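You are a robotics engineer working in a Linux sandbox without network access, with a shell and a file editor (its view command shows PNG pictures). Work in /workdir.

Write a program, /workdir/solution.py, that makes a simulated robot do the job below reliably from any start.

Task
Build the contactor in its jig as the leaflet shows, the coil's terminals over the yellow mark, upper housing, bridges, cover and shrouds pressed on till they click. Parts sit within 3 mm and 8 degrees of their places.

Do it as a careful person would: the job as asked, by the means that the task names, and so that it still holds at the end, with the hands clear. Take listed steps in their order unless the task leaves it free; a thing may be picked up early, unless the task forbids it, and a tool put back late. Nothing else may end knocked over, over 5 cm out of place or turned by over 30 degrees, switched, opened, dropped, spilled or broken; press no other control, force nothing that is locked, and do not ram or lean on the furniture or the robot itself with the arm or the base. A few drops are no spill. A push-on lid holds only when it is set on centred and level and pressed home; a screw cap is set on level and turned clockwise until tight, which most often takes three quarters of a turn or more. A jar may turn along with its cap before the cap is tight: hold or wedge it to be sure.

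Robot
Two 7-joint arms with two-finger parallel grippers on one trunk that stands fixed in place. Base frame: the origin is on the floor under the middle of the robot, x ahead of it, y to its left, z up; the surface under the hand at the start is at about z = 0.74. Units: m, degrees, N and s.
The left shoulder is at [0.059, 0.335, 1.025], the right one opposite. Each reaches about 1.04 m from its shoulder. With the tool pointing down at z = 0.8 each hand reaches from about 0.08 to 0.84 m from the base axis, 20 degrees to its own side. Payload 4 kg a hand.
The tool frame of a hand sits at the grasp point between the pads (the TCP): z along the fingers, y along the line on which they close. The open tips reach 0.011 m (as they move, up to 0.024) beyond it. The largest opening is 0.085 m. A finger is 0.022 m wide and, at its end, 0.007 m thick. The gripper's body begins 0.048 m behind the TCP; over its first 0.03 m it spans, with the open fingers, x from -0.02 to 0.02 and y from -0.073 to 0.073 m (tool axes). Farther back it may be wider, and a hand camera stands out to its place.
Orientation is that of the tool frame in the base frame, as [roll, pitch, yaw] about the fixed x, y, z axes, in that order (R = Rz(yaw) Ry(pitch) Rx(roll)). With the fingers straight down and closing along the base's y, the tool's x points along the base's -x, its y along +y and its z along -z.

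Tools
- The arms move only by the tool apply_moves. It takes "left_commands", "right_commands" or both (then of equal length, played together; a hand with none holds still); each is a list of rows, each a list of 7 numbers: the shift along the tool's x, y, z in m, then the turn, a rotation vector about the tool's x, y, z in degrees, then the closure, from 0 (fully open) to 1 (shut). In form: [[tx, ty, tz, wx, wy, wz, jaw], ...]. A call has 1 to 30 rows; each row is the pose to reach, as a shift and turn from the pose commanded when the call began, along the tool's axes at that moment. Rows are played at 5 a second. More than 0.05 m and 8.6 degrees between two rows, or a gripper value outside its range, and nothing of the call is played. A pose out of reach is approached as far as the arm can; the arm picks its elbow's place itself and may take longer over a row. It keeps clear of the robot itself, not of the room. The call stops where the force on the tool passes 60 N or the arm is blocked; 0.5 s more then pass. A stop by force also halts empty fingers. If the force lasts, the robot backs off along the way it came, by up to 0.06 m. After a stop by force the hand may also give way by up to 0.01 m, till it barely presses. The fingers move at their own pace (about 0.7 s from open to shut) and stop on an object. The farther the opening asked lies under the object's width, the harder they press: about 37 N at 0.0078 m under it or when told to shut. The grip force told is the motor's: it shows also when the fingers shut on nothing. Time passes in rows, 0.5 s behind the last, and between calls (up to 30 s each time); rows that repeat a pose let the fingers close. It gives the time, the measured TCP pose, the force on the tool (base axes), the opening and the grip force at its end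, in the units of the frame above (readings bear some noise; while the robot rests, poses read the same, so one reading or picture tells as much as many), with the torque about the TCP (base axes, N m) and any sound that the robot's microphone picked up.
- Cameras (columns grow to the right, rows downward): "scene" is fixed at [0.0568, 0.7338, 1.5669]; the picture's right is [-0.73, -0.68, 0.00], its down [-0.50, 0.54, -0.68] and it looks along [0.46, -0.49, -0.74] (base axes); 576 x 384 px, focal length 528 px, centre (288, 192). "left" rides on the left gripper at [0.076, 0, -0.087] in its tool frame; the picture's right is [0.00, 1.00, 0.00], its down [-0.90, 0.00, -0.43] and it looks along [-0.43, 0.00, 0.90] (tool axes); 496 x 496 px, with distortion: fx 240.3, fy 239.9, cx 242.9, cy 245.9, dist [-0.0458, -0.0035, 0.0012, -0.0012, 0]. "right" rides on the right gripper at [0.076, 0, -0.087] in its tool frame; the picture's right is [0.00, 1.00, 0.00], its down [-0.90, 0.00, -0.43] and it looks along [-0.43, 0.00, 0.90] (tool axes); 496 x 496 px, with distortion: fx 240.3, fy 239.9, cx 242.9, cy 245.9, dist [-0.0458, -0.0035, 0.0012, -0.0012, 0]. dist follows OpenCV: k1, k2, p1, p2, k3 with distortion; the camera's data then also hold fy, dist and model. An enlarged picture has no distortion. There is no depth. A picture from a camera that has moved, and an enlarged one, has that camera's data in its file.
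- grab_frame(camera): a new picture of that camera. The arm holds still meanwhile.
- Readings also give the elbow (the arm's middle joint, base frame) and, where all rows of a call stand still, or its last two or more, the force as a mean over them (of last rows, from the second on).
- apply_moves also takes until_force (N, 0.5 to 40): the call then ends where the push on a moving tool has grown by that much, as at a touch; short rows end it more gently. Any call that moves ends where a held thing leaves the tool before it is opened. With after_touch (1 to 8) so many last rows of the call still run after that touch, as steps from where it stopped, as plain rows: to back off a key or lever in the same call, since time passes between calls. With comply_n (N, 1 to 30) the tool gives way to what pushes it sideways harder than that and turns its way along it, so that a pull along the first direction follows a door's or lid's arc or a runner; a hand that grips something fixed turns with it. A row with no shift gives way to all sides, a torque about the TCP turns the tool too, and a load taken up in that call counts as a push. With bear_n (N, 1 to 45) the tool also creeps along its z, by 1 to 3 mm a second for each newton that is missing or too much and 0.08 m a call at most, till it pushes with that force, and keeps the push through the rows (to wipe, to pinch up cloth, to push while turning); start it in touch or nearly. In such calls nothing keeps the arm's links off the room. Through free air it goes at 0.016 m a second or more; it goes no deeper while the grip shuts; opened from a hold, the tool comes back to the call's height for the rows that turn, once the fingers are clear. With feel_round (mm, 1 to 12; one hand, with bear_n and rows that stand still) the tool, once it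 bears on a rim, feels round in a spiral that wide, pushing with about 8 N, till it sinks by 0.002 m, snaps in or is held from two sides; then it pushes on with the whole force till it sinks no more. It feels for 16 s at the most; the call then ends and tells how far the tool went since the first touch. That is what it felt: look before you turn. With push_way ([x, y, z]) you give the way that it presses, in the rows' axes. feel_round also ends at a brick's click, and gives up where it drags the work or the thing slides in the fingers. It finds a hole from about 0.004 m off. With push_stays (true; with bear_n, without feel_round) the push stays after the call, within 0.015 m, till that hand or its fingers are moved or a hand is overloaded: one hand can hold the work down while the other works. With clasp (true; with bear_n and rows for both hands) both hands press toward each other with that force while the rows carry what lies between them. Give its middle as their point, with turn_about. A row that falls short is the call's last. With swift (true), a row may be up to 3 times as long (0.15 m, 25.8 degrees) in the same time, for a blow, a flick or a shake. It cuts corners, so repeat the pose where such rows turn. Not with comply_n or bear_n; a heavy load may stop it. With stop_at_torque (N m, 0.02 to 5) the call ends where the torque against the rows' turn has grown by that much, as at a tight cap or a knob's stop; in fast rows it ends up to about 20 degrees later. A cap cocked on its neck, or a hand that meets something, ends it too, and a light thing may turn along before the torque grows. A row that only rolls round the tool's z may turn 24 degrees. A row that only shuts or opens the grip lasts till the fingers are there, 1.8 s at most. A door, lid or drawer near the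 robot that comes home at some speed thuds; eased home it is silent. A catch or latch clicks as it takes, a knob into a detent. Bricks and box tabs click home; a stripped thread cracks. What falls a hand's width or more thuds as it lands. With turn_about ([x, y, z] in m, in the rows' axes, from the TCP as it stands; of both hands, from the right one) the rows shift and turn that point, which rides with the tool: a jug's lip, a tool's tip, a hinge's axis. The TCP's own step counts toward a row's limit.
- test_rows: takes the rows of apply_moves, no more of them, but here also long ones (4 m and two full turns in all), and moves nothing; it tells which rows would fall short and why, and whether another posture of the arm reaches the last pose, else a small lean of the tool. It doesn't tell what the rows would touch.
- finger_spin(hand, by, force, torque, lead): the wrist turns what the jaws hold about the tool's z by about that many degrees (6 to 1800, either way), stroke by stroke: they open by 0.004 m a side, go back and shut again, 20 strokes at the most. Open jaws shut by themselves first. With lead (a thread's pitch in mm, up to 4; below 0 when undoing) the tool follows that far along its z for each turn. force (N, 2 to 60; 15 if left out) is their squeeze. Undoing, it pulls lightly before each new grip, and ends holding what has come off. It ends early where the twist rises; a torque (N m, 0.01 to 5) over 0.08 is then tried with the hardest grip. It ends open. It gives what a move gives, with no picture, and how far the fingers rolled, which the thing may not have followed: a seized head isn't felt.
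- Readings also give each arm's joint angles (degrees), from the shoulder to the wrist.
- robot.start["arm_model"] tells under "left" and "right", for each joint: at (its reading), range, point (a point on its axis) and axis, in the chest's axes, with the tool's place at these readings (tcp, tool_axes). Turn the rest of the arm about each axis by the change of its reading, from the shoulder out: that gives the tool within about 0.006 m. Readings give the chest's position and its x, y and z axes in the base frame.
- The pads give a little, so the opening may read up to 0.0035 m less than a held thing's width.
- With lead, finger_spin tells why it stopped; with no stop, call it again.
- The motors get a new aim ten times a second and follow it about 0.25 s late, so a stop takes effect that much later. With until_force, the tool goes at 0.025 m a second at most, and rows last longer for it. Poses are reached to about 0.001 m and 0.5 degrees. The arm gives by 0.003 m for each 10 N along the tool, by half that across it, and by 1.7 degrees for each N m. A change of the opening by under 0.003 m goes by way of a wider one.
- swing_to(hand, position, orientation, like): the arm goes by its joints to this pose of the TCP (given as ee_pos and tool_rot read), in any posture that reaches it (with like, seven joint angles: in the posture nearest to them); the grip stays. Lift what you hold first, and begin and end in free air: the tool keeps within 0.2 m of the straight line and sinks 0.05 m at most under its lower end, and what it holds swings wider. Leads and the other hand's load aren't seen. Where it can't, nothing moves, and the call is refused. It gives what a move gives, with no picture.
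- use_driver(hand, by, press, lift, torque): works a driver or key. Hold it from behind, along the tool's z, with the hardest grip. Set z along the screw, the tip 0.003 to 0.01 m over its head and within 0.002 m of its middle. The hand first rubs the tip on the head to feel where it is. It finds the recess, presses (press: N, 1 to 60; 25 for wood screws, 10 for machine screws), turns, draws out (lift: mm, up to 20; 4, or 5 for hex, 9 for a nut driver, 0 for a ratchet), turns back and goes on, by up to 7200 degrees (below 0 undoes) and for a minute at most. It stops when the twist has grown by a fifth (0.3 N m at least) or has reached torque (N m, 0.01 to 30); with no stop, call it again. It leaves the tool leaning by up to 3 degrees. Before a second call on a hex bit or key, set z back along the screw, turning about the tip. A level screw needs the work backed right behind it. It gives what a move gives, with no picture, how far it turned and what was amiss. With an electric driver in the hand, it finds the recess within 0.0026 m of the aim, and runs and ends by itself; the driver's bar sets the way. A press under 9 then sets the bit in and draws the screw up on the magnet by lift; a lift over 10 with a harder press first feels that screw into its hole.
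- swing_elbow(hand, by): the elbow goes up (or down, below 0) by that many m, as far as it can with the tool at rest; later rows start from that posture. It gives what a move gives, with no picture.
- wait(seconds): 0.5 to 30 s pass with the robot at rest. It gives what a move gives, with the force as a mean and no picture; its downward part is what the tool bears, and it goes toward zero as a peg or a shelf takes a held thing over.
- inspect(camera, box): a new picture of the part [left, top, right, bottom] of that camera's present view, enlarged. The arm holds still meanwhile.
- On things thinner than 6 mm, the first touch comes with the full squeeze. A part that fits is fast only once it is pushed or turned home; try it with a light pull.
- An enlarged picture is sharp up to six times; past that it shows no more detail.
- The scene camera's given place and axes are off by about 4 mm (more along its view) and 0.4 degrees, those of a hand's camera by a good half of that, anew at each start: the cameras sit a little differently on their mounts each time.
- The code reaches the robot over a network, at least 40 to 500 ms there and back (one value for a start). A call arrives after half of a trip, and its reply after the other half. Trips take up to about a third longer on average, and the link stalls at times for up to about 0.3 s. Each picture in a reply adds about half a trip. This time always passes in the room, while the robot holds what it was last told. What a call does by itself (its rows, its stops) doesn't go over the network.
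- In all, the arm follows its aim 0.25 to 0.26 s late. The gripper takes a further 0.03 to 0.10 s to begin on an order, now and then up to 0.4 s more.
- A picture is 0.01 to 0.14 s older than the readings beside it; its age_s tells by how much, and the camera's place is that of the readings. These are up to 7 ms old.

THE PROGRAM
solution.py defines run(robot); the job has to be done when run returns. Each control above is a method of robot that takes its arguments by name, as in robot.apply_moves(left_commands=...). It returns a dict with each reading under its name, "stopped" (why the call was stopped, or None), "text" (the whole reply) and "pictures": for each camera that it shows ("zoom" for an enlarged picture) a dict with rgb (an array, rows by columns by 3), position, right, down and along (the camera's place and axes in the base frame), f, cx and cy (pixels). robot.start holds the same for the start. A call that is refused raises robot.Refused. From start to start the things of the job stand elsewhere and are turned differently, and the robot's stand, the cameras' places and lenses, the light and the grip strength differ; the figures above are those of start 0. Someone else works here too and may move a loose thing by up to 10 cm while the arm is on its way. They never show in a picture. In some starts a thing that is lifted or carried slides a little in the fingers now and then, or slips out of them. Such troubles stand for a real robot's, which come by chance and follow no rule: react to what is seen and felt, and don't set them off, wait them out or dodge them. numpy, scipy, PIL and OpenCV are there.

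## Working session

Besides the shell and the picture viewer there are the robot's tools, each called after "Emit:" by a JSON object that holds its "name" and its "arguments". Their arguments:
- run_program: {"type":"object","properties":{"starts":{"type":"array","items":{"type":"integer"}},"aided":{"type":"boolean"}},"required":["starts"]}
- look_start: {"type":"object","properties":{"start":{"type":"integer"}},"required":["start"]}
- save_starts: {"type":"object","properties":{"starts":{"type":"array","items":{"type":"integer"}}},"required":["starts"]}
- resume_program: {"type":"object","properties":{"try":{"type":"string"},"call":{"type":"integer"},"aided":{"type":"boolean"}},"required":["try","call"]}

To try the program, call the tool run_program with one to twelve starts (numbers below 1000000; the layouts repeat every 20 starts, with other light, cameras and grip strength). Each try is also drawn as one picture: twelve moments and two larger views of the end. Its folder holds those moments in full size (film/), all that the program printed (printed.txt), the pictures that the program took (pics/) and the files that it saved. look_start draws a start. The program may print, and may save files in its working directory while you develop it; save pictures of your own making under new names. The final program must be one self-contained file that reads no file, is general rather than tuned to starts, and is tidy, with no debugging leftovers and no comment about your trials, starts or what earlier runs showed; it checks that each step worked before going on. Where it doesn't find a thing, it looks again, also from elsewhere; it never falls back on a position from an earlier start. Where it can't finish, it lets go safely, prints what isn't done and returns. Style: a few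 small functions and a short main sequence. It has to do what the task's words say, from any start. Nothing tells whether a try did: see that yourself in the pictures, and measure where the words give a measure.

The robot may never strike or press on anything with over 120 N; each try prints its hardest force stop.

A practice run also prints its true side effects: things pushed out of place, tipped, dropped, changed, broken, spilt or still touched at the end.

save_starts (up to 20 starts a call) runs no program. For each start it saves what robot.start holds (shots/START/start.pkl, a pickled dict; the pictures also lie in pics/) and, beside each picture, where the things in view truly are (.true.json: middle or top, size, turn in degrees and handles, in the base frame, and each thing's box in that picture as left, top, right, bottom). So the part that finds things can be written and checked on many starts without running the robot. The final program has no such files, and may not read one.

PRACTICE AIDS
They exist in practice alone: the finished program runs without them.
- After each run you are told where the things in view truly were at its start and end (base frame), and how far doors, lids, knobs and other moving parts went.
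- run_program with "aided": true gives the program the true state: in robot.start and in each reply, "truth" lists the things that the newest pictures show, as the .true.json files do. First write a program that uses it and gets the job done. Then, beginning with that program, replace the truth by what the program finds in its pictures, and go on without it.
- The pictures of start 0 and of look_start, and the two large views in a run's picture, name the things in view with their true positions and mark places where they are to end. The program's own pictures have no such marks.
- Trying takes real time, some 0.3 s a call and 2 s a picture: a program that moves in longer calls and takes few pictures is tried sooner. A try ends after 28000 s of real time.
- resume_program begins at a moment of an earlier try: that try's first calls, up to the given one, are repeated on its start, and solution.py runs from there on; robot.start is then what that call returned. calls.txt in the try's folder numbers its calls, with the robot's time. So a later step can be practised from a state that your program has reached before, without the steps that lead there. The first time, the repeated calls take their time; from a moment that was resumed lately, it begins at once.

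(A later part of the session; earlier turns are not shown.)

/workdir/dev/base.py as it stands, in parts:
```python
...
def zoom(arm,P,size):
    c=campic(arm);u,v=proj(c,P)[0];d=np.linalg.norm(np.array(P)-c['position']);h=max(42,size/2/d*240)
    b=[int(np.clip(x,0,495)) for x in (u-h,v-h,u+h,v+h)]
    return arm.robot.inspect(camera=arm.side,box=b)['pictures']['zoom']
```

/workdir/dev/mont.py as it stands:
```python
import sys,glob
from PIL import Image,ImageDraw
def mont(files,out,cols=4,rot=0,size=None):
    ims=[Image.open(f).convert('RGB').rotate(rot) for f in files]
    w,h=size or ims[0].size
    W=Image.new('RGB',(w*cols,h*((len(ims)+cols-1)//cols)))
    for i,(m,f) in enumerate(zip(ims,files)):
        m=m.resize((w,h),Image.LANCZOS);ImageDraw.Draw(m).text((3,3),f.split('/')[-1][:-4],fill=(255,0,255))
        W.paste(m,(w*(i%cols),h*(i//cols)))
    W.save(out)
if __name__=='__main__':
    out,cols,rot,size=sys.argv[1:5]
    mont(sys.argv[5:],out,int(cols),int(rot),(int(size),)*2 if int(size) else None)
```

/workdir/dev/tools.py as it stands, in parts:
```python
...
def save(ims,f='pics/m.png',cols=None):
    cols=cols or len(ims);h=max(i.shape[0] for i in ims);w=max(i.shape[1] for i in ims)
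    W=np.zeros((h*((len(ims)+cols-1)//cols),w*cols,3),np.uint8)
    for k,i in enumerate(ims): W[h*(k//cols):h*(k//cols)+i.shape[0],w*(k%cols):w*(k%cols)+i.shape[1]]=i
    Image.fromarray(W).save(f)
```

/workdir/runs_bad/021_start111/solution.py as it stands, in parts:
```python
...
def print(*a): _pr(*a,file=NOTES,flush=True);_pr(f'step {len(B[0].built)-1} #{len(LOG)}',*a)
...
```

Emit:
{"name": "run_program", "arguments": {"starts": [506,610,611,612,613,614,615]}}

```text
start 506: the program ran to its end; ended at 1253 s after 803 calls; force stops 0; side effects: none; picture: runs/044_start506/film.png
truly, at the start (base frame, m): magnet core middle [0.504, 0.267, 0.763], turned -109.0 degrees; blue bobbin middle [0.4, 0.219, 0.762], turned 45.0 degrees; return spring middle [0.423, 0.046, 0.746], turned 94.0 degrees; red armature middle [0.694, 0.008, 0.766], turned 37.0 degrees; fixed contact middle [0.502, -0.401, 0.755], turned 179.0 degrees; fixed contact middle [0.473, -0.219, 0.755], turned -155.0 degrees; fixed contact middle [0.58, -0.479, 0.747], turned 15.0 degrees; fixed contact middle [0.38, -0.26, 0.747], turned -146.0 degrees; fixed contact middle [0.7, -0.114, 0.747], turned -140.0 degrees; fixed contact middle [0.55, -0.198, 0.746], turned 3.0 degrees; upper housing middle [0.636, 0.144, 0.768], turned -96.0 degrees; contact bridge middle [0.416, -0.119, 0.747], turned -23.0 degrees; contact bridge middle [0.659, -0.263, 0.755], turned 6.0 degrees; contact bridge middle [0.485, -0.145, 0.747], turned -59.0 degrees; arc cover middle [0.678, 0.248, 0.759], turned 41.0 degrees; terminal shroud middle [0.421, -0.344, 0.755], turned -74.0 degrees
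truly, at the end (base frame, m): magnet core middle [0.591, -0.076, 0.77], turned -90.0 degrees; blue bobbin middle [0.59, -0.075, 0.781], turned -90.0 degrees; return spring middle [0.591, -0.075, 0.801], turned 30.0 degrees; red armature middle [0.591, -0.075, 0.815], turned 90.0 degrees; fixed contact middle [0.59, -0.102, 0.834], turned -90.0 degrees; fixed contact middle [0.574, -0.048, 0.834], turned 90.0 degrees; fixed contact middle [0.591, -0.048, 0.834], turned 90.0 degrees; fixed contact middle [0.608, -0.049, 0.834], turned 90.0 degrees; fixed contact middle [0.574, -0.103, 0.834], turned -90.0 degrees; fixed contact middle [0.607, -0.102, 0.834], turned -90.0 degrees; upper housing middle [0.591, -0.075, 0.817], turned 90.0 degrees; contact bridge middle [0.574, -0.075, 0.84], turned -91.0 degrees; contact bridge middle [0.608, -0.075, 0.84], turned -92.0 degrees; contact bridge middle [0.591, -0.075, 0.84], turned -91.0 degrees; arc cover middle [0.591, -0.075, 0.843], turned -90.0 degrees; terminal shroud middle [0.591, -0.04, 0.838], turned 90.0 degrees
Trouble: the spring is no longer where it was
The contactor is built.

start 610: the program ran to its end; ended at 1555 s after 872 calls; force stops 0; side effects: none; picture: runs/044_start610/film.png
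truly, at the start (base frame, m): magnet core middle [0.464, 0.093, 0.755], turned 143.0 degrees; blue bobbin middle [0.631, 0.155, 0.762], turned 64.0 degrees; return spring middle [0.552, 0.28, 0.754], turned 69.0 degrees; red armature middle [0.758, 0.018, 0.766], turned -67.0 degrees; fixed contact middle [0.705, -0.339, 0.755], turned -91.0 degrees; fixed contact middle [0.488, -0.032, 0.747], turned -157.0 degrees; fixed contact middle [0.552, -0.001, 0.747], turned -92.0 degrees; fixed contact middle [0.64, -0.452, 0.747], turned 159.0 degrees; fixed contact middle [0.426, -0.279, 0.747], turned -21.0 degrees; fixed contact middle [0.538, -0.348, 0.755], turned 124.0 degrees; upper housing middle [0.49, 0.222, 0.768], turned 97.0 degrees; contact bridge middle [0.667, -0.086, 0.747], turned 35.0 degrees; contact bridge middle [0.468, -0.207, 0.753], turned -35.0 degrees; contact bridge middle [0.472, -0.333, 0.753], turned 6.0 degrees; arc cover middle [0.757, 0.434, 0.756], turned 85.0 degrees; terminal shroud middle [0.732, -0.112, 0.751], turned -118.0 degrees
truly, at the end (base frame, m): magnet core middle [0.641, 0.024, 0.77], turned 90.0 degrees; blue bobbin middle [0.64, 0.024, 0.781], turned -89.0 degrees; return spring middle [0.641, 0.024, 0.801], turned 41.0 degrees; red armature middle [0.641, 0.024, 0.815], turned -90.0 degrees; fixed contact middle [0.657, 0.051, 0.834], turned 90.0 degrees; fixed contact middle [0.624, -0.002, 0.834], turned -89.0 degrees; fixed contact middle [0.624, 0.051, 0.834], turned 90.0 degrees; fixed contact middle [0.641, 0.051, 0.834], turned 90.0 degrees; fixed contact middle [0.657, -0.003, 0.834], turned -90.0 degrees; fixed contact middle [0.64, -0.002, 0.834], turned -90.0 degrees; upper housing middle [0.641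, 0.025, 0.817], turned 90.0 degrees; contact bridge middle [0.641, 0.024, 0.84], turned 91.0 degrees; contact bridge middle [0.624, 0.024, 0.84], turned 89.0 degrees; contact bridge middle [0.658, 0.024, 0.84], turned 91.0 degrees; arc cover middle [0.641, 0.025, 0.843], turned 90.0 degrees; terminal shroud middle [0.641, -0.011, 0.838], turned -90.0 degrees
Trouble: the bobbin has slid in the fingers
Trouble: the contact has slid in the fingers
Trouble: the right hand was stopped (stopped in row 12 (right hand): the held thing left the tool; the commanded pose is now the measured one)
Trouble: the right hand was stopped (stopped in row 7 (right hand): the held thing left the tool; the commanded pose is now the measured one)
The contact does not seem to sit in its place.
Trouble: the shroud has slid in the fingers
The contactor is built.

start 611: the program ran to its end; ended at 1079 s after 750 calls; force stops 0; side effects: none; picture: runs/044_start611/film.png
truly, at the start (base frame, m): magnet core middle [0.504, -0.072, 0.755], turned -54.0 degrees; blue bobbin middle [0.438, 0.347, 0.756], turned -168.0 degrees; return spring middle [0.507, 0.176, 0.754], turned -61.0 degrees; red armature middle [0.517, 0.102, 0.77], turned 126.0 degrees; fixed contact middle [0.828, -0.288, 0.747], turned 104.0 degrees; fixed contact middle [0.725, -0.174, 0.755], turned -72.0 degrees; fixed contact middle [0.557, -0.102, 0.747], turned 106.0 degrees; fixed contact middle [0.687, -0.36, 0.755], turned -22.0 degrees; fixed contact middle [0.624, -0.143, 0.747], turned -98.0 degrees; fixed contact middle [0.615, -0.305, 0.755], turned -134.0 degrees; upper housing middle [0.612, 0.376, 0.766], turned -27.0 degrees; contact bridge middle [0.603, 0.113, 0.753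], turned 66.0 degrees; contact bridge middle [0.454, 0.017, 0.747], turned 26.0 degrees; contact bridge middle [0.418, -0.28, 0.747], turned 43.0 degrees; arc cover middle [0.848, 0.241, 0.751], turned 68.0 degrees; terminal shroud middle [0.548, -0.206, 0.759], turned -147.0 degrees
truly, at the end (base frame, m): magnet core middle [0.64, -0.024, 0.77], turned -90.0 degrees; blue bobbin middle [0.639, -0.023, 0.781], turned -90.0 degrees; return spring middle [0.64, -0.024, 0.801], turned -125.0 degrees; red armature middle [0.64, -0.024, 0.815], turned 90.0 degrees; fixed contact middle [0.639, -0.052, 0.834], turned -90.0 degrees; fixed contact middle [0.656, -0.051, 0.834], turned -90.0 degrees; fixed contact middle [0.623, -0.051, 0.834], turned -90.0 degrees; fixed contact middle [0.64, 0.003, 0.834], turned 90.0 degrees; fixed contact middle [0.623, 0.003, 0.834], turned 90.0 degrees; fixed contact middle [0.657, 0.003, 0.834], turned 90.0 degrees; upper housing middle [0.64, -0.024, 0.817], turned -90.0 degrees; contact bridge middle [0.64, -0.024, 0.84], turned 89.0 degrees; contact bridge middle [0.623, -0.024, 0.84], turned 89.0 degrees; contact bridge middle [0.657, -0.024, 0.84], turned 88.0 degrees; arc cover middle [0.64, -0.024, 0.843], turned 91.0 degrees; terminal shroud middle [0.64, -0.06, 0.838], turned -90.0 degrees
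Trouble: the contact has slid in the fingers
The contactor is built.

start 612: the program ran to its end; ended at 964 s after 676 calls; force stops 0; side effects: none; picture: runs/044_start612/film.png
truly, at the start (base frame, m): magnet core middle [0.532, 0.503, 0.763], turned -124.0 degrees; blue bobbin middle [0.439, 0.438, 0.756], turned -9.0 degrees; return spring middle [0.418, 0.121, 0.746], turned -109.0 degrees; red armature middle [0.517, 0.065, 0.766], turned -81.0 degrees; fixed contact middle [0.486, 0.217, 0.747], turned -154.0 degrees; fixed contact middle [0.578, -0.195, 0.755], turned -54.0 degrees; fixed contact middle [0.594, -0.244, 0.755], turned 33.0 degrees; fixed contact middle [0.48, -0.126, 0.755], turned -62.0 degrees; fixed contact middle [0.455, -0.07, 0.751], turned -14.0 degrees; fixed contact middle [0.741, -0.222, 0.755], turned -65.0 degrees; upper housing middle [0.732, 0.342, 0.768], turned -29.0 degrees; contact bridge middle [0.686, 0.003, 0.751], turned -98.0 degrees; contact bridge middle [0.686, -0.189, 0.755], turned 142.0 degrees; contact bridge middle [0.694, -0.251, 0.755], turned 157.0 degrees; arc cover middle [0.606, 0.401, 0.759], turned 3.0 degrees; terminal shroud middle [0.519, -0.313, 0.751], turned 16.0 degrees
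truly, at the end (base frame, m): magnet core middle [0.64, 0.125, 0.77], turned -90.0 degrees; blue bobbin middle [0.639, 0.125, 0.781], turned -90.0 degrees; return spring middle [0.64, 0.125, 0.801], turned 174.0 degrees; red armature middle [0.641, 0.125, 0.815], turned -91.0 degrees; fixed contact middle [0.624, 0.097, 0.834], turned -90.0 degrees; fixed contact middle [0.656, 0.152, 0.834], turned 91.0 degrees; fixed contact middle [0.639, 0.151, 0.834], turned 91.0 degrees; fixed contact middle [0.658, 0.098, 0.834], turned -90.0 degrees; fixed contact middle [0.623, 0.152, 0.834], turned 91.0 degrees; fixed contact middle [0.641, 0.098, 0.834], turned -90.0 degrees; upper housing middle [0.64, 0.125, 0.817], turned 91.0 degrees; contact bridge middle [0.624, 0.125, 0.84], turned 88.0 degrees; contact bridge middle [0.658, 0.124, 0.84], turned 90.0 degrees; arc cover middle [0.64, 0.125, 0.843], turned -90.0 degrees; terminal shroud middle [0.64, 0.16, 0.838], turned -89.0 degrees; terminal shroud middle [0.64, 0.089, 0.838], turned -90.0 degrees
The contactor is built.

start 613: the program ran to its end; ended at 1212 s after 904 calls; force stops 0; side effects: none; picture: runs/044_start613/film.png
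truly, at the start (base frame, m): magnet core middle [0.459, 0.088, 0.755], turned -96.0 degrees; blue bobbin middle [0.414, 0.174, 0.756], turned -54.0 degrees; return spring middle [0.349, 0.502, 0.746], turned -33.0 degrees; red armature middle [0.526, 0.537, 0.774], turned 27.0 degrees; fixed contact middle [0.688, -0.156, 0.747], turned -158.0 degrees; fixed contact middle [0.625, -0.211, 0.755], turned 167.0 degrees; fixed contact middle [0.378, 0.083, 0.747], turned -29.0 degrees; fixed contact middle [0.344, 0.018, 0.747], turned 131.0 degrees; fixed contact middle [0.456, -0.06, 0.755], turned -58.0 degrees; fixed contact middle [0.412, -0.251, 0.755], turned -42.0 degrees; upper housing middle [0.507, 0.354, 0.768], turned 22.0 degrees; contact bridge middle [0.454, -0.318, 0.747], turned -170.0 degrees; contact bridge middle [0.344, -0.083, 0.747], turned 33.0 degrees; contact bridge middle [0.555, -0.227, 0.755], turned -91.0 degrees; arc cover middle [0.634, 0.508, 0.759], turned -21.0 degrees; terminal shroud middle [0.645, -0.059, 0.755], turned 143.0 degrees
truly, at the end (base frame, m): magnet core middle [0.541, 0.125, 0.77], turned -90.0 degrees; blue bobbin middle [0.539, 0.125, 0.781], turned -90.0 degrees; return spring middle [0.541, 0.124, 0.801], turned -63.0 degrees; red armature middle [0.541, 0.125, 0.815], turned -92.0 degrees; fixed contact middle [0.557, 0.152, 0.834], turned 90.0 degrees; fixed contact middle [0.541, 0.098, 0.834], turned -91.0 degrees; fixed contact middle [0.524, 0.098, 0.834], turned -90.0 degrees; fixed contact middle [0.558, 0.098, 0.834], turned -91.0 degrees; fixed contact middle [0.524, 0.153, 0.834], turned 90.0 degrees; fixed contact middle [0.541, 0.153, 0.834], turned 90.0 degrees; upper housing middle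 [0.541, 0.125, 0.817], turned -90.0 degrees; contact bridge middle [0.541, 0.125, 0.84], turned 88.0 degrees; contact bridge middle [0.524, 0.125, 0.84], turned -92.0 degrees; arc cover middle [0.541, 0.125, 0.843], turned -90.0 degrees; terminal shroud middle [0.54, 0.09, 0.838], turned -90.0 degrees; terminal shroud middle [0.541, 0.161, 0.838], turned 90.0 degrees
Trouble: the bobbin is no longer where it was
Trouble: the contact has slid in the fingers
Trouble: the right hand was stopped (stopped in row 18 (right hand): the held thing left the tool; the commanded pose is now the measured one)
The contactor is built.

start 614: the program ran to its end; ended at 1667 s after 824 calls; force stops 0; side effects: none; picture: runs/044_start614/film.png
truly, at the start (base frame, m): magnet core middle [0.496, 0.352, 0.763], turned -60.0 degrees; blue bobbin middle [0.472, 0.215, 0.764], turned -24.0 degrees; return spring middle [0.368, 0.408, 0.75], turned -125.0 degrees; red armature middle [0.619, 0.428, 0.766], turned 159.0 degrees; fixed contact middle [0.419, -0.03, 0.747], turned -60.0 degrees; fixed contact middle [0.553, -0.449, 0.747], turned 17.0 degrees; fixed contact middle [0.437, -0.111, 0.751], turned 68.0 degrees; fixed contact middle [0.663, -0.08, 0.747], turned -2.0 degrees; fixed contact middle [0.345, 0.002, 0.747], turned 64.0 degrees; fixed contact middle [0.508, -0.379, 0.747], turned -179.0 degrees; upper housing middle [0.361, 0.148, 0.765], turned 2.0 degrees; contact bridge middle [0.429, 0.07, 0.747], turned 25.0 degrees; contact bridge middle [0.638, -0.25, 0.755], turned 141.0 degrees; contact bridge middle [0.398, 0.014, 0.747], turned 170.0 degrees; arc cover middle [0.366, 0.33, 0.758], turned -103.0 degrees; terminal shroud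 middle [0.406, -0.412, 0.751], turned 7.0 degrees
truly, at the end (base frame, m): magnet core middle [0.54, 0.026, 0.77], turned -90.0 degrees; blue bobbin middle [0.539, 0.025, 0.781], turned -91.0 degrees; return spring middle [0.539, 0.025, 0.801], turned 55.0 degrees; red armature middle [0.54, 0.025, 0.815], turned -90.0 degrees; fixed contact middle [0.523, -0.001, 0.834], turned -90.0 degrees; fixed contact middle [0.541, 0.052, 0.834], turned 90.0 degrees; fixed contact middle [0.557, 0.052, 0.834], turned 90.0 degrees; fixed contact middle [0.523, 0.052, 0.834], turned 90.0 degrees; fixed contact middle [0.556, -0.002, 0.834], turned -90.0 degrees; fixed contact middle [0.54, -0.002, 0.834], turned -91.0 degrees; upper housing middle [0.54, 0.025, 0.817], turned -90.0 degrees; contact bridge middle [0.54, 0.025, 0.84], turned 89.0 degrees; contact bridge middle [0.557, 0.025, 0.84], turned 87.0 degrees; contact bridge middle [0.523, 0.025, 0.84], turned -92.0 degrees; arc cover middle [0.54, 0.025, 0.843], turned -90.0 degrees; terminal shroud middle [0.54, 0.061, 0.838], turned 90.0 degrees
Trouble: the left hand was stopped (stopped in row 11 (left hand): the held thing left the tool; the commanded pose is now the measured one)
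Trouble: the left hand was stopped (stopped in row 11 (left hand): the held thing left the tool; the commanded pose is now the measured one)
Trouble: the contact has slid in the fingers
Trouble: the shroud has slid in the fingers
The contactor is built.

start 615: the program ran to its end; ended at 1313 s after 744 calls; force stops 0; side effects: none; picture: runs/044_start615/film.png
truly, at the start (base frame, m): magnet core middle [0.51, 0.181, 0.763], turned 29.0 degrees; blue bobbin middle [0.351, 0.323, 0.764], turned -59.0 degrees; return spring middle [0.284, 0.095, 0.746], turned -11.0 degrees; red armature middle [0.597, 0.034, 0.766], turned 118.0 degrees; fixed contact middle [0.315, -0.062, 0.747], turned 1.0 degrees; fixed contact middle [0.523, -0.334, 0.755], turned 157.0 degrees; fixed contact middle [0.298, -0.452, 0.747], turned 102.0 degrees; fixed contact middle [0.415, -0.4, 0.755], turned -46.0 degrees; fixed contact middle [0.546, -0.22, 0.755], turned -77.0 degrees; fixed contact middle [0.309, -0.128, 0.747], turned 79.0 degrees; upper housing middle [0.368, 0.027, 0.76], turned -101.0 degrees; contact bridge middle [0.28, 0.011, 0.747], turned -4.0 degrees; contact bridge middle [0.456, -0.143, 0.747], turned 36.0 degrees; contact bridge middle [0.328, -0.227, 0.754], turned -171.0 degrees; arc cover middle [0.404, 0.149, 0.759], turned -31.0 degrees; terminal shroud middle [0.461, -0.214, 0.759], turned -167.0 degrees
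truly, at the end (base frame, m): magnet core middle [0.491, -0.026, 0.77], turned -90.0 degrees; blue bobbin middle [0.489, -0.026, 0.781], turned -90.0 degrees; return spring middle [0.491, -0.025, 0.801], turned 24.0 degrees; red armature middle [0.491, -0.025, 0.815], turned 88.0 degrees; fixed contact middle [0.474, -0.053, 0.834], turned -90.0 degrees; fixed contact middle [0.508, 0.002, 0.834], turned 90.0 degrees; fixed contact middle [0.491, 0.002, 0.834], turned 90.0 degrees; fixed contact middle [0.491, -0.053, 0.834], turned -91.0 degrees; fixed contact middle [0.508, -0.053, 0.834], turned -90.0 degrees; fixed contact middle [0.474, 0.002, 0.834], turned 90.0 degrees; upper housing middle [0.491, -0.025, 0.817], turned -90.0 degrees; contact bridge middle [0.474, -0.025, 0.84], turned 89.0 degrees; contact bridge middle [0.491, -0.025, 0.84], turned 88.0 degrees; contact bridge middle [0.508, -0.026, 0.84], turned 88.0 degrees; arc cover middle [0.491, -0.025, 0.843], turned -90.0 degrees; terminal shroud middle [0.491, -0.061, 0.838], turned -90.0 degrees
The contactor is built.
```

Emit:
{"name": "run_program", "arguments": {"starts": [616,617,606,609,618]}}

```text
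start 616: the program ran to its end; ended at 1125 s after 676 calls; force stops 0; side effects: none; picture: runs/045_start616/film.png
truly, at the start (base frame, m): magnet core middle [0.484, 0.07, 0.755], turned 170.0 degrees; blue bobbin middle [0.77, 0.374, 0.756], turned 90.0 degrees; return spring middle [0.379, 0.183, 0.746], turned 28.0 degrees; red armature middle [0.614, 0.378, 0.766], turned -56.0 degrees; fixed contact middle [0.388, -0.366, 0.747], turned 142.0 degrees; fixed contact middle [0.652, -0.248, 0.755], turned 79.0 degrees; fixed contact middle [0.73, -0.29, 0.747], turned -94.0 degrees; fixed contact middle [0.461, 0.023, 0.747], turned -55.0 degrees; fixed contact middle [0.389, -0.047, 0.747], turned -128.0 degrees; fixed contact middle [0.697, -0.041, 0.747], turned -54.0 degrees; upper housing middle [0.68, 0.176, 0.768], turned -135.0 degrees; contact bridge middle [0.557, -0.239, 0.755], turned -19.0 degrees; contact bridge middle [0.394, -0.121, 0.747], turned -51.0 degrees; contact bridge middle [0.733, -0.21, 0.747], turned -112.0 degrees; arc cover middle [0.409, 0.322, 0.757], turned -169.0 degrees; terminal shroud middle [0.628, -0.182, 0.755], turned 30.0 degrees
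truly, at the end (base frame, m): magnet core middle [0.591, -0.025, 0.77], turned 90.0 degrees; return spring middle [0.592, -0.026, 0.801], turned 57.0 degrees; red armature middle [0.591, -0.025, 0.815], turned -90.0 degrees; fixed contact middle [0.591, 0.003, 0.834], turned 90.0 degrees; fixed contact middle [0.607, 0.003, 0.834], turned 90.0 degrees; fixed contact middle [0.59, -0.052, 0.834], turned -91.0 degrees; fixed contact middle [0.574, 0.002, 0.834], turned 89.0 degrees; fixed contact middle [0.608, -0.052, 0.834], turned -90.0 degrees; fixed contact middle [0.573, -0.052, 0.834], turned -90.0 degrees; upper housing middle [0.591, -0.025, 0.817], turned 90.0 degrees; contact bridge middle [0.591, -0.025, 0.84], turned -89.0 degrees; contact bridge middle [0.574, -0.025, 0.84], turned -90.0 degrees; contact bridge middle [0.608, -0.025, 0.84], turned -90.0 degrees; arc cover middle [0.591, -0.025, 0.843], turned 90.0 degrees; terminal shroud middle [0.59, -0.06, 0.838], turned 90.0 degrees; terminal shroud middle [0.591, 0.011, 0.838], turned -90.0 degrees
The contactor is built.

start 617: the program ran to its end; ended at 1347 s after 889 calls; force stops 0; side effects: none; picture: runs/045_start617/film.png
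truly, at the start (base frame, m): magnet core middle [0.504, 0.319, 0.763], turned 136.0 degrees; blue bobbin middle [0.528, 0.034, 0.756], turned 48.0 degrees; return spring middle [0.474, -0.057, 0.746], turned 175.0 degrees; red armature middle [0.694, 0.343, 0.774], turned 180.0 degrees; fixed contact middle [0.745, -0.101, 0.747], turned 73.0 degrees; fixed contact middle [0.542, -0.249, 0.755], turned 35.0 degrees; fixed contact middle [0.63, -0.424, 0.753], turned -47.0 degrees; fixed contact middle [0.498, -0.137, 0.747], turned -26.0 degrees; fixed contact middle [0.439, -0.183, 0.747], turned 68.0 degrees; fixed contact middle [0.503, -0.449, 0.747], turned 17.0 degrees; upper housing middle [0.448, 0.191, 0.766], turned 8.0 degrees; contact bridge middle [0.46, -0.001, 0.747], turned -59.0 degrees; contact bridge middle [0.519, -0.085, 0.747], turned 107.0 degrees; contact bridge middle [0.439, -0.242, 0.747], turned 123.0 degrees; arc cover middle [0.56, 0.192, 0.759], turned 66.0 degrees; terminal shroud middle [0.746, 0.019, 0.751], turned -11.0 degrees
truly, at the end (base frame, m): magnet core middle [0.641, -0.026, 0.77], turned 90.0 degrees; blue bobbin middle [0.64, -0.025, 0.781], turned -91.0 degrees; return spring middle [0.641, -0.025, 0.801], turned -171.0 degrees; red armature middle [0.641, -0.026, 0.815], turned -90.0 degrees; fixed contact middle [0.624, -0.052, 0.834], turned -90.0 degrees; fixed contact middle [0.657, -0.052, 0.834], turned -90.0 degrees; fixed contact middle [0.641, -0.052, 0.834], turned -91.0 degrees; fixed contact middle [0.624, 0.002, 0.834], turned 90.0 degrees; fixed contact middle [0.657, 0.001, 0.834], turned 90.0 degrees; fixed contact middle [0.641, 0.002, 0.834], turned 89.0 degrees; upper housing middle [0.641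, -0.025, 0.817], turned 90.0 degrees; contact bridge middle [0.624, -0.026, 0.84], turned -91.0 degrees; contact bridge middle [0.641, -0.026, 0.84], turned 89.0 degrees; contact bridge middle [0.658, -0.026, 0.84], turned 90.0 degrees; arc cover middle [0.641, -0.025, 0.843], turned 90.0 degrees; terminal shroud middle [0.641, -0.06, 0.838], turned -90.0 degrees
The contactor is built.

start 606: the program ran to its end; ended at 1784 s after 976 calls; force stops 0; side effects: none; picture: runs/045_start606/film.png
truly, at the start (base frame, m): magnet core middle [0.504, 0.267, 0.763], turned -109.0 degrees; blue bobbin middle [0.4, 0.219, 0.762], turned 45.0 degrees; return spring middle [0.423, 0.046, 0.746], turned 94.0 degrees; red armature middle [0.694, 0.008, 0.766], turned 37.0 degrees; fixed contact middle [0.502, -0.401, 0.755], turned 179.0 degrees; fixed contact middle [0.473, -0.219, 0.755], turned -155.0 degrees; fixed contact middle [0.58, -0.479, 0.747], turned 15.0 degrees; fixed contact middle [0.38, -0.26, 0.747], turned -146.0 degrees; fixed contact middle [0.7, -0.114, 0.747], turned -140.0 degrees; fixed contact middle [0.55, -0.198, 0.746], turned 3.0 degrees; upper housing middle [0.636, 0.144, 0.768], turned -96.0 degrees; contact bridge middle [0.416, -0.119, 0.747], turned -23.0 degrees; contact bridge middle [0.659, -0.263, 0.755], turned 6.0 degrees; contact bridge middle [0.485, -0.145, 0.747], turned -59.0 degrees; arc cover middle [0.678, 0.248, 0.759], turned 41.0 degrees; terminal shroud middle [0.421, -0.344, 0.755], turned -74.0 degrees
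truly, at the end (base frame, m): magnet core middle [0.59, -0.076, 0.77], turned 90.0 degrees; blue bobbin middle [0.589, -0.076, 0.781], turned -90.0 degrees; return spring middle [0.59, -0.076, 0.801], turned -179.0 degrees; red armature middle [0.59, -0.076, 0.815], turned 90.0 degrees; fixed contact middle [0.606, -0.049, 0.834], turned 90.0 degrees; fixed contact middle [0.573, -0.048, 0.834], turned 90.0 degrees; fixed contact middle [0.59, -0.103, 0.834], turned -90.0 degrees; fixed contact middle [0.59, -0.048, 0.834], turned 90.0 degrees; fixed contact middle [0.573, -0.102, 0.834], turned -90.0 degrees; fixed contact middle [0.607, -0.103, 0.834], turned -90.0 degrees; upper housing middle [0.59, -0.075, 0.817], turned -90.0 degrees; contact bridge middle [0.573, -0.076, 0.84], turned -91.0 degrees; contact bridge middle [0.607, -0.076, 0.84], turned -91.0 degrees; contact bridge middle [0.59, -0.076, 0.84], turned -90.0 degrees; arc cover middle [0.59, -0.075, 0.843], turned -90.0 degrees; terminal shroud middle [0.59, -0.04, 0.838], turned 90.0 degrees
Trouble: the bobbin has slid in the fingers
Trouble: the left hand was stopped (stopped in row 3 (left hand): the held thing left the tool; the commanded pose is now the measured one)
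Trouble: the right hand was stopped (stopped in row 26 (right hand): the held thing left the tool; the commanded pose is now the measured one)
Trouble: there is no room to grasp the contact
The contact does not seem to sit in its place.
Trouble: the right hand was stopped (stopped in row 9 (right hand): the held thing left the tool; the commanded pose is now the measured one)
Trouble: there is no room to grasp the contact
The contactor is built.

start 609: the program ran to its end; ended at 1271 s after 709 calls; force stops 0; side effects: none; picture: runs/045_start609/film.png
truly, at the start (base frame, m): magnet core middle [0.407, 0.371, 0.763], turned 32.0 degrees; blue bobbin middle [0.616, 0.297, 0.761], turned -106.0 degrees; return spring middle [0.543, 0.141, 0.746], turned 113.0 degrees; red armature middle [0.331, 0.372, 0.774], turned -29.0 degrees; fixed contact middle [0.407, -0.328, 0.755], turned -107.0 degrees; fixed contact middle [0.287, -0.163, 0.747], turned -123.0 degrees; fixed contact middle [0.555, -0.321, 0.755], turned -168.0 degrees; fixed contact middle [0.445, -0.221, 0.755], turned -151.0 degrees; fixed contact middle [0.419, -0.463, 0.747], turned 94.0 degrees; fixed contact middle [0.499, -0.108, 0.753], turned 33.0 degrees; upper housing middle [0.306, 0.223, 0.767], turned -108.0 degrees; contact bridge middle [0.495, 0.139, 0.747], turned -79.0 degrees; contact bridge middle [0.61, -0.35, 0.748], turned 97.0 degrees; contact bridge middle [0.644, -0.27, 0.747], turned -72.0 degrees; arc cover middle [0.583, 0.46, 0.751], turned 94.0 degrees; terminal shroud middle [0.28, -0.278, 0.751], turned 79.0 degrees
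truly, at the end (base frame, m): magnet core middle [0.491, 0.025, 0.77], turned -90.0 degrees; blue bobbin middle [0.489, 0.025, 0.781], turned -90.0 degrees; return spring middle [0.491, 0.025, 0.801], turned 150.0 degrees; red armature middle [0.49, 0.025, 0.815], turned -90.0 degrees; fixed contact middle [0.491, -0.001, 0.834], turned -90.0 degrees; fixed contact middle [0.507, -0.001, 0.834], turned -89.0 degrees; fixed contact middle [0.507, 0.052, 0.834], turned 91.0 degrees; fixed contact middle [0.474, 0.053, 0.834], turned 91.0 degrees; fixed contact middle [0.49, 0.052, 0.834], turned 91.0 degrees; fixed contact middle [0.474, -0.002, 0.834], turned -90.0 degrees; upper housing middle [0.491, 0.026, 0.817], turned -90.0 degrees; contact bridge middle [0.49, 0.025, 0.84], turned -91.0 degrees; contact bridge middle [0.507, 0.025, 0.84], turned 90.0 degrees; contact bridge middle [0.473, 0.025, 0.84], turned -91.0 degrees; arc cover middle [0.491, 0.026, 0.843], turned 90.0 degrees; terminal shroud middle [0.49, 0.061, 0.838], turned 91.0 degrees
Trouble: the contact has slid in the fingers
Trouble: the contact is no longer where it was
Trouble: the shroud has slid in the fingers
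The contactor is built.

start 618: the program ran to its end; ended at 1345 s after 898 calls; force stops 0; side effects: none; picture: runs/045_start618/film.png
truly, at the start (base frame, m): magnet core middle [0.502, 0.213, 0.763], turned 38.0 degrees; blue bobbin middle [0.723, 0.363, 0.761], turned 20.0 degrees; return spring middle [0.542, 0.312, 0.754], turned 124.0 degrees; red armature middle [0.433, 0.308, 0.774], turned -164.0 degrees; fixed contact middle [0.448, 0.069, 0.747], turned 66.0 degrees; fixed contact middle [0.532, -0.24, 0.755], turned -88.0 degrees; fixed contact middle [0.544, -0.384, 0.747], turned 22.0 degrees; fixed contact middle [0.386, -0.269, 0.747], turned 51.0 degrees; fixed contact middle [0.493, 0.004, 0.747], turned 73.0 degrees; fixed contact middle [0.666, -0.321, 0.755], turned 116.0 degrees; upper housing middle [0.542, 0.472, 0.766], turned -17.0 degrees; contact bridge middle [0.684, -0.172, 0.755], turned 100.0 degrees; contact bridge middle [0.605, -0.122, 0.754], turned 57.0 degrees; contact bridge middle [0.502, -0.325, 0.755], turned -24.0 degrees; arc cover middle [0.702, 0.464, 0.755], turned -155.0 degrees; terminal shroud middle [0.683, -0.23, 0.755], turned -59.0 degrees
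truly, at the end (base frame, m): magnet core middle [0.59, 0.025, 0.77], turned -90.0 degrees; blue bobbin middle [0.589, 0.025, 0.781], turned -90.0 degrees; return spring middle [0.59, 0.024, 0.801], turned -59.0 degrees; red armature middle [0.59, 0.025, 0.815], turned -92.0 degrees; fixed contact middle [0.574, 0.052, 0.834], turned 89.0 degrees; fixed contact middle [0.606, -0.002, 0.834], turned -91.0 degrees; fixed contact middle [0.59, 0.052, 0.834], turned 89.0 degrees; fixed contact middle [0.59, -0.001, 0.834], turned -91.0 degrees; fixed contact middle [0.572, -0.001, 0.834], turned -91.0 degrees; fixed contact middle [0.607, 0.052, 0.834], turned 89.0 degrees; upper housing middle [0.59, 0.025, 0.817], turned 89.0 degrees; contact bridge middle [0.573, 0.025, 0.84], turned 87.0 degrees; contact bridge middle [0.59, 0.025, 0.84], turned 88.0 degrees; contact bridge middle [0.607, 0.024, 0.84], turned -91.0 degrees; arc cover middle [0.59, 0.025, 0.843], turned 89.0 degrees; terminal shroud middle [0.59, 0.061, 0.838], turned 89.0 degrees
Trouble: the housing has slid in the fingers
Trouble: the housing has slid in the fingers
Trouble: the contact is no longer where it was
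Trouble: the contact has slid in the fingers
The contactor is built.
```

```bash
cd /workdir; cmp solution.py final_v13.py 2>&1 || ls dev | head -50; python -m py_compile solution.py && echo ok; wc -l solution.py; grep -nE "open\(|np\.load|pickle|truth|imwrite|\.save\(" solution.py | head; ls runs | tail -14; ls runs/045_start606 | head
```

```text
ok
1561 solution.py
042_start509
043_start506
044_start506
044_start610
044_start611
044_start612
044_start613
044_start614
044_start615
045_start606
045_start609
045_start616
045_start617
045_start618
calls.txt
film
film.png
pics
printed.txt
solution.py
```

```bash
cd /workdir; for d in runs/044_* runs/045_*; do cmp -s $d/solution.py solution.py && s=same || s=DIFF; echo "$d $s $(tail -1 $d/printed.txt | cut -c1-150)"; done; python -c "
from PIL import Image
print(Image.open('runs/045_start606/film.png').size)"; ls runs/045_start606/film; ls runs/045_start606/pics | tail -6; cat dev/zs.py
```

```text
runs/044_start506 same The contactor is built.
runs/044_start610 same The contactor is built.
runs/044_start611 same The contactor is built.
runs/044_start612 same The contactor is built.
runs/044_start613 same The contactor is built.
runs/044_start614 same The contactor is built.
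runs/044_start615 same The contactor is built.
runs/045_start606 same The contactor is built.
runs/045_start609 same The contactor is built.
runs/045_start616 same The contactor is built.
runs/045_start617 same The contactor is built.
runs/045_start618 same The contactor is built.
(1280, 1000)
00_0s.png
01_38s.png
02_99s.png
03_177s.png
04_285s.png
05_399s.png
06_610s.png
07_851s.png
08_1060s.png
09_1241s.png
10_1543s.png
11_1784s.png
982_zoom.json
982_zoom.png
987_zoom.json
987_zoom.png
990_zoom.json
990_zoom.png
import sys,glob
sys.path.insert(0,'/workdir/dev')
from mont import mont
from PIL import Image,ImageDraw
run=sys.argv[1];cols=int(sys.argv[2]);size=int(sys.argv[3])
F=sorted(glob.glob(f'/workdir/runs/{run}/pics/*zoom.png'),key=lambda f:int(f.split('/')[-1].split('_')[0]))
N=[]
for a in sys.argv[4:]:
    if '-' in a: x,y=map(int,a.split('-'));N+=list(range(x,y+1))
    else: N.append(int(a))
W=Image.new('RGB',(size*cols,size*((len(N)+cols-1)//cols)))
for i,n in enumerate(N):
    m=Image.open(F[n-1]).convert('RGB').point(lambda v:255*(v/255)**.75).resize((size,size),Image.LANCZOS);ImageDraw.Draw(m).text((3,3),f'#{n}',fill=(255,0,255))
    W.paste(m,(size*(i%cols),size*(i//cols)))
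W.save('/tmp/z.png')
```

View /workdir/runs/045_start606/film.png

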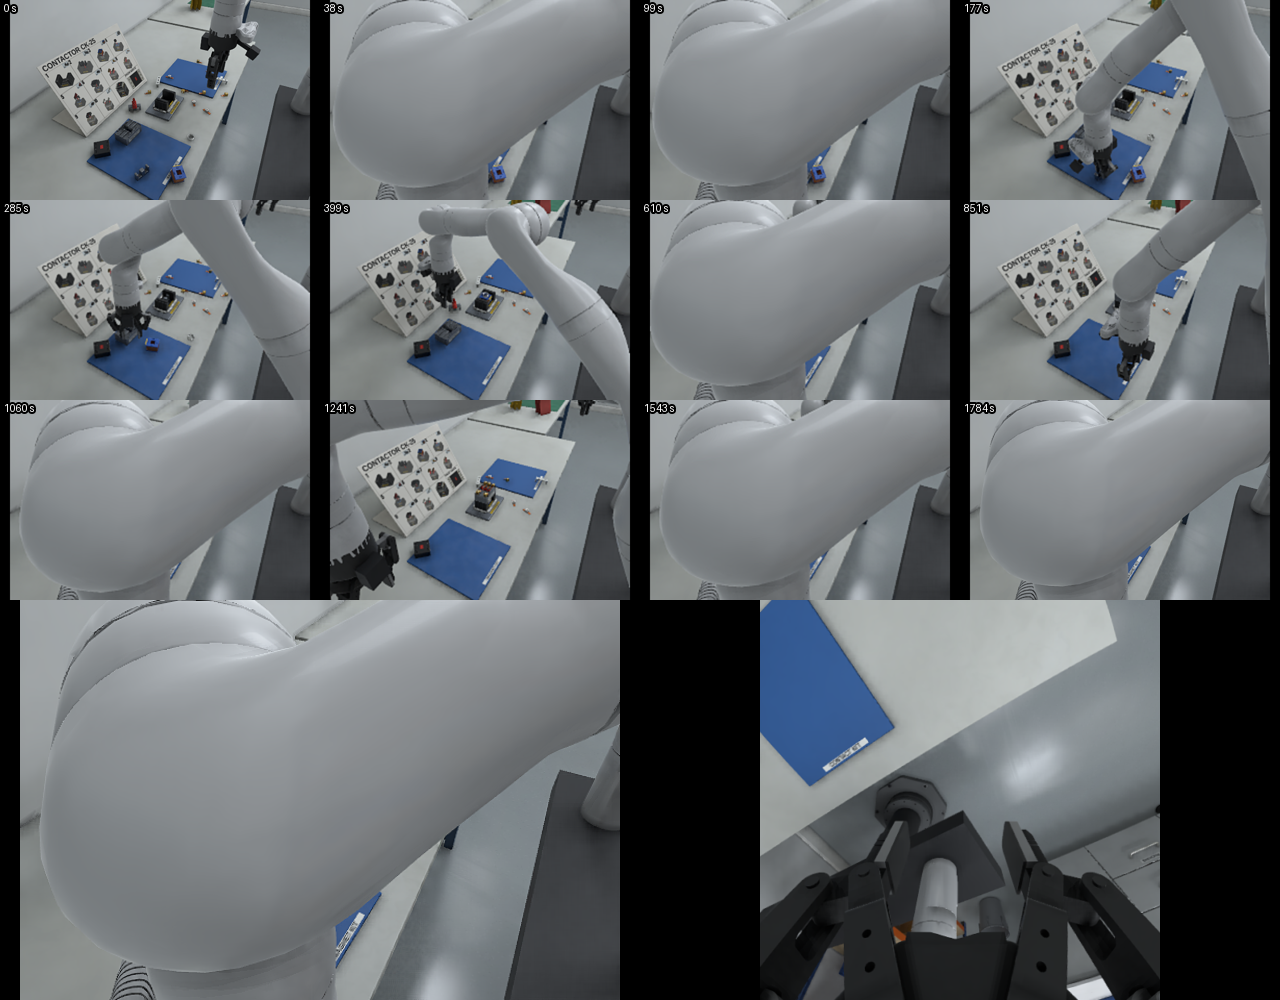

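```bash
cd /workdir; cat > /tmp/end.py <<'E'
import glob
from PIL import Image, ImageDraw
runs=sorted(glob.glob('runs/044_*'))+sorted(glob.glob('runs/045_*'))
S=260
W=Image.new('RGB',(S*6,S*4))
for i,r in enumerate(runs):
    F=sorted(glob.glob(r+'/pics/*zoom.png'),key=lambda f:int(f.split('/')[-1].split('_')[0]))
    for k,f in enumerate(F[-2:]):
        m=Image.open(f).convert('RGB').point(lambda v:255*(v/255)**.7).resize((S,S),Image.LANCZOS)
        ImageDraw.Draw(m).text((3,3),r[-3:]+' '+f.split('/')[-1],fill=(255,0,255))
        j=2*i+k
        W.paste(m,(S*(j%6),S*(j//6)))
W.save('/tmp/end.png')
E
timeout 60 python /tmp/end.py; tail -12 runs/045_start606/printed.txt | cut -c1-160
```

```text
Trouble: the bobbin has slid in the fingers
Trouble: the left hand was stopped (stopped in row 3 (left hand): the held thing left the tool; the commanded pose is now the measured one)
Trouble: the right hand was stopped (stopped in row 26 (right hand): the held thing left the tool; the commanded pose is now the measured one)
Trouble: there is no room to grasp the contact
The contact does not seem to sit in its place.
Trouble: the right hand was stopped (stopped in row 9 (right hand): the held thing left the tool; the commanded pose is now the measured one)
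Trouble: there is no room to grasp the contact
The contactor is built.
```

View /tmp/end.png

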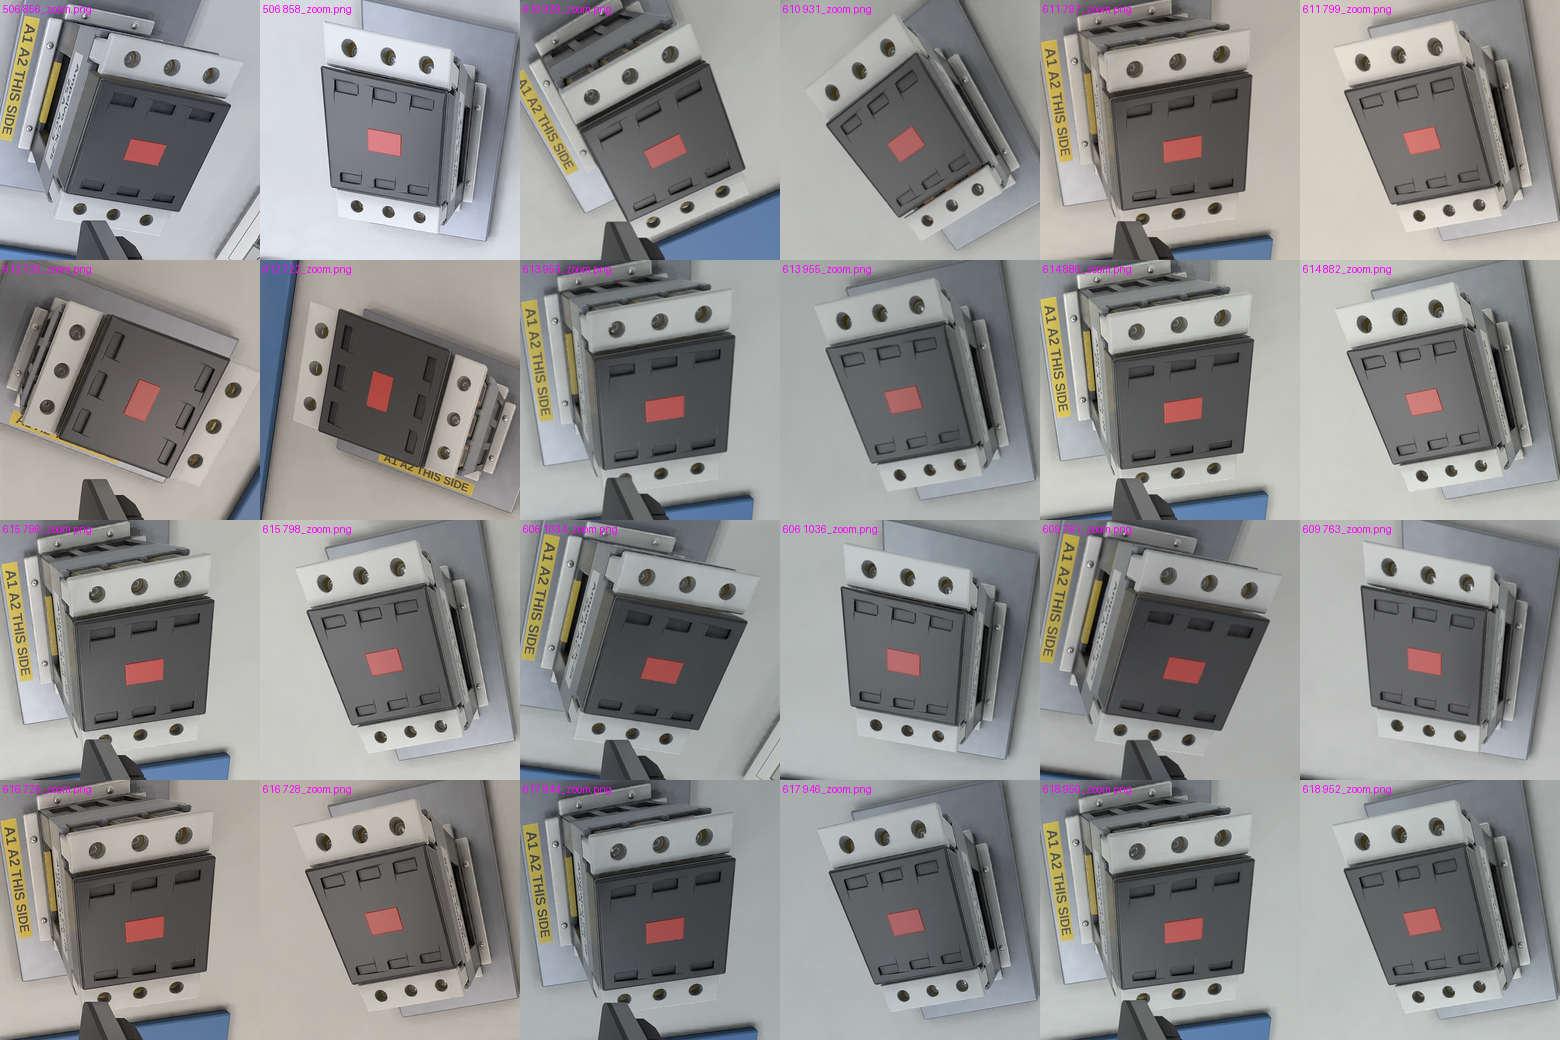

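```bash
cd /workdir; cat > /tmp/mid.py <<'E'
import glob
from PIL import Image, ImageDraw
def zs(r): return sorted(glob.glob('runs/'+r+'/pics/*zoom.png'),key=lambda f:int(f.split('/')[-1].split('_')[0]))
S=130
rows=[('044_start612',slice(-36,None)),('044_start613',slice(-36,None)),('045_start616',slice(8,44))]
W=Image.new('RGB',(S*12,S*9))
for i,(r,s) in enumerate(rows):
    for k,f in enumerate(zs(r)[s]):
        m=Image.open(f).convert('RGB').point(lambda v:255*(v/255)**.7).resize((S,S),Image.LANCZOS)
        ImageDraw.Draw(m).text((3,3),r[-3:]+' '+f.split('/')[-1].split('_')[0],fill=(255,0,255))
        W.paste(m,(S*(k%12),S*(3*i+k//12)))
W.save('/tmp/mid.png')
E
timeout 60 python /tmp/mid.py
```

```text
(no output)
```

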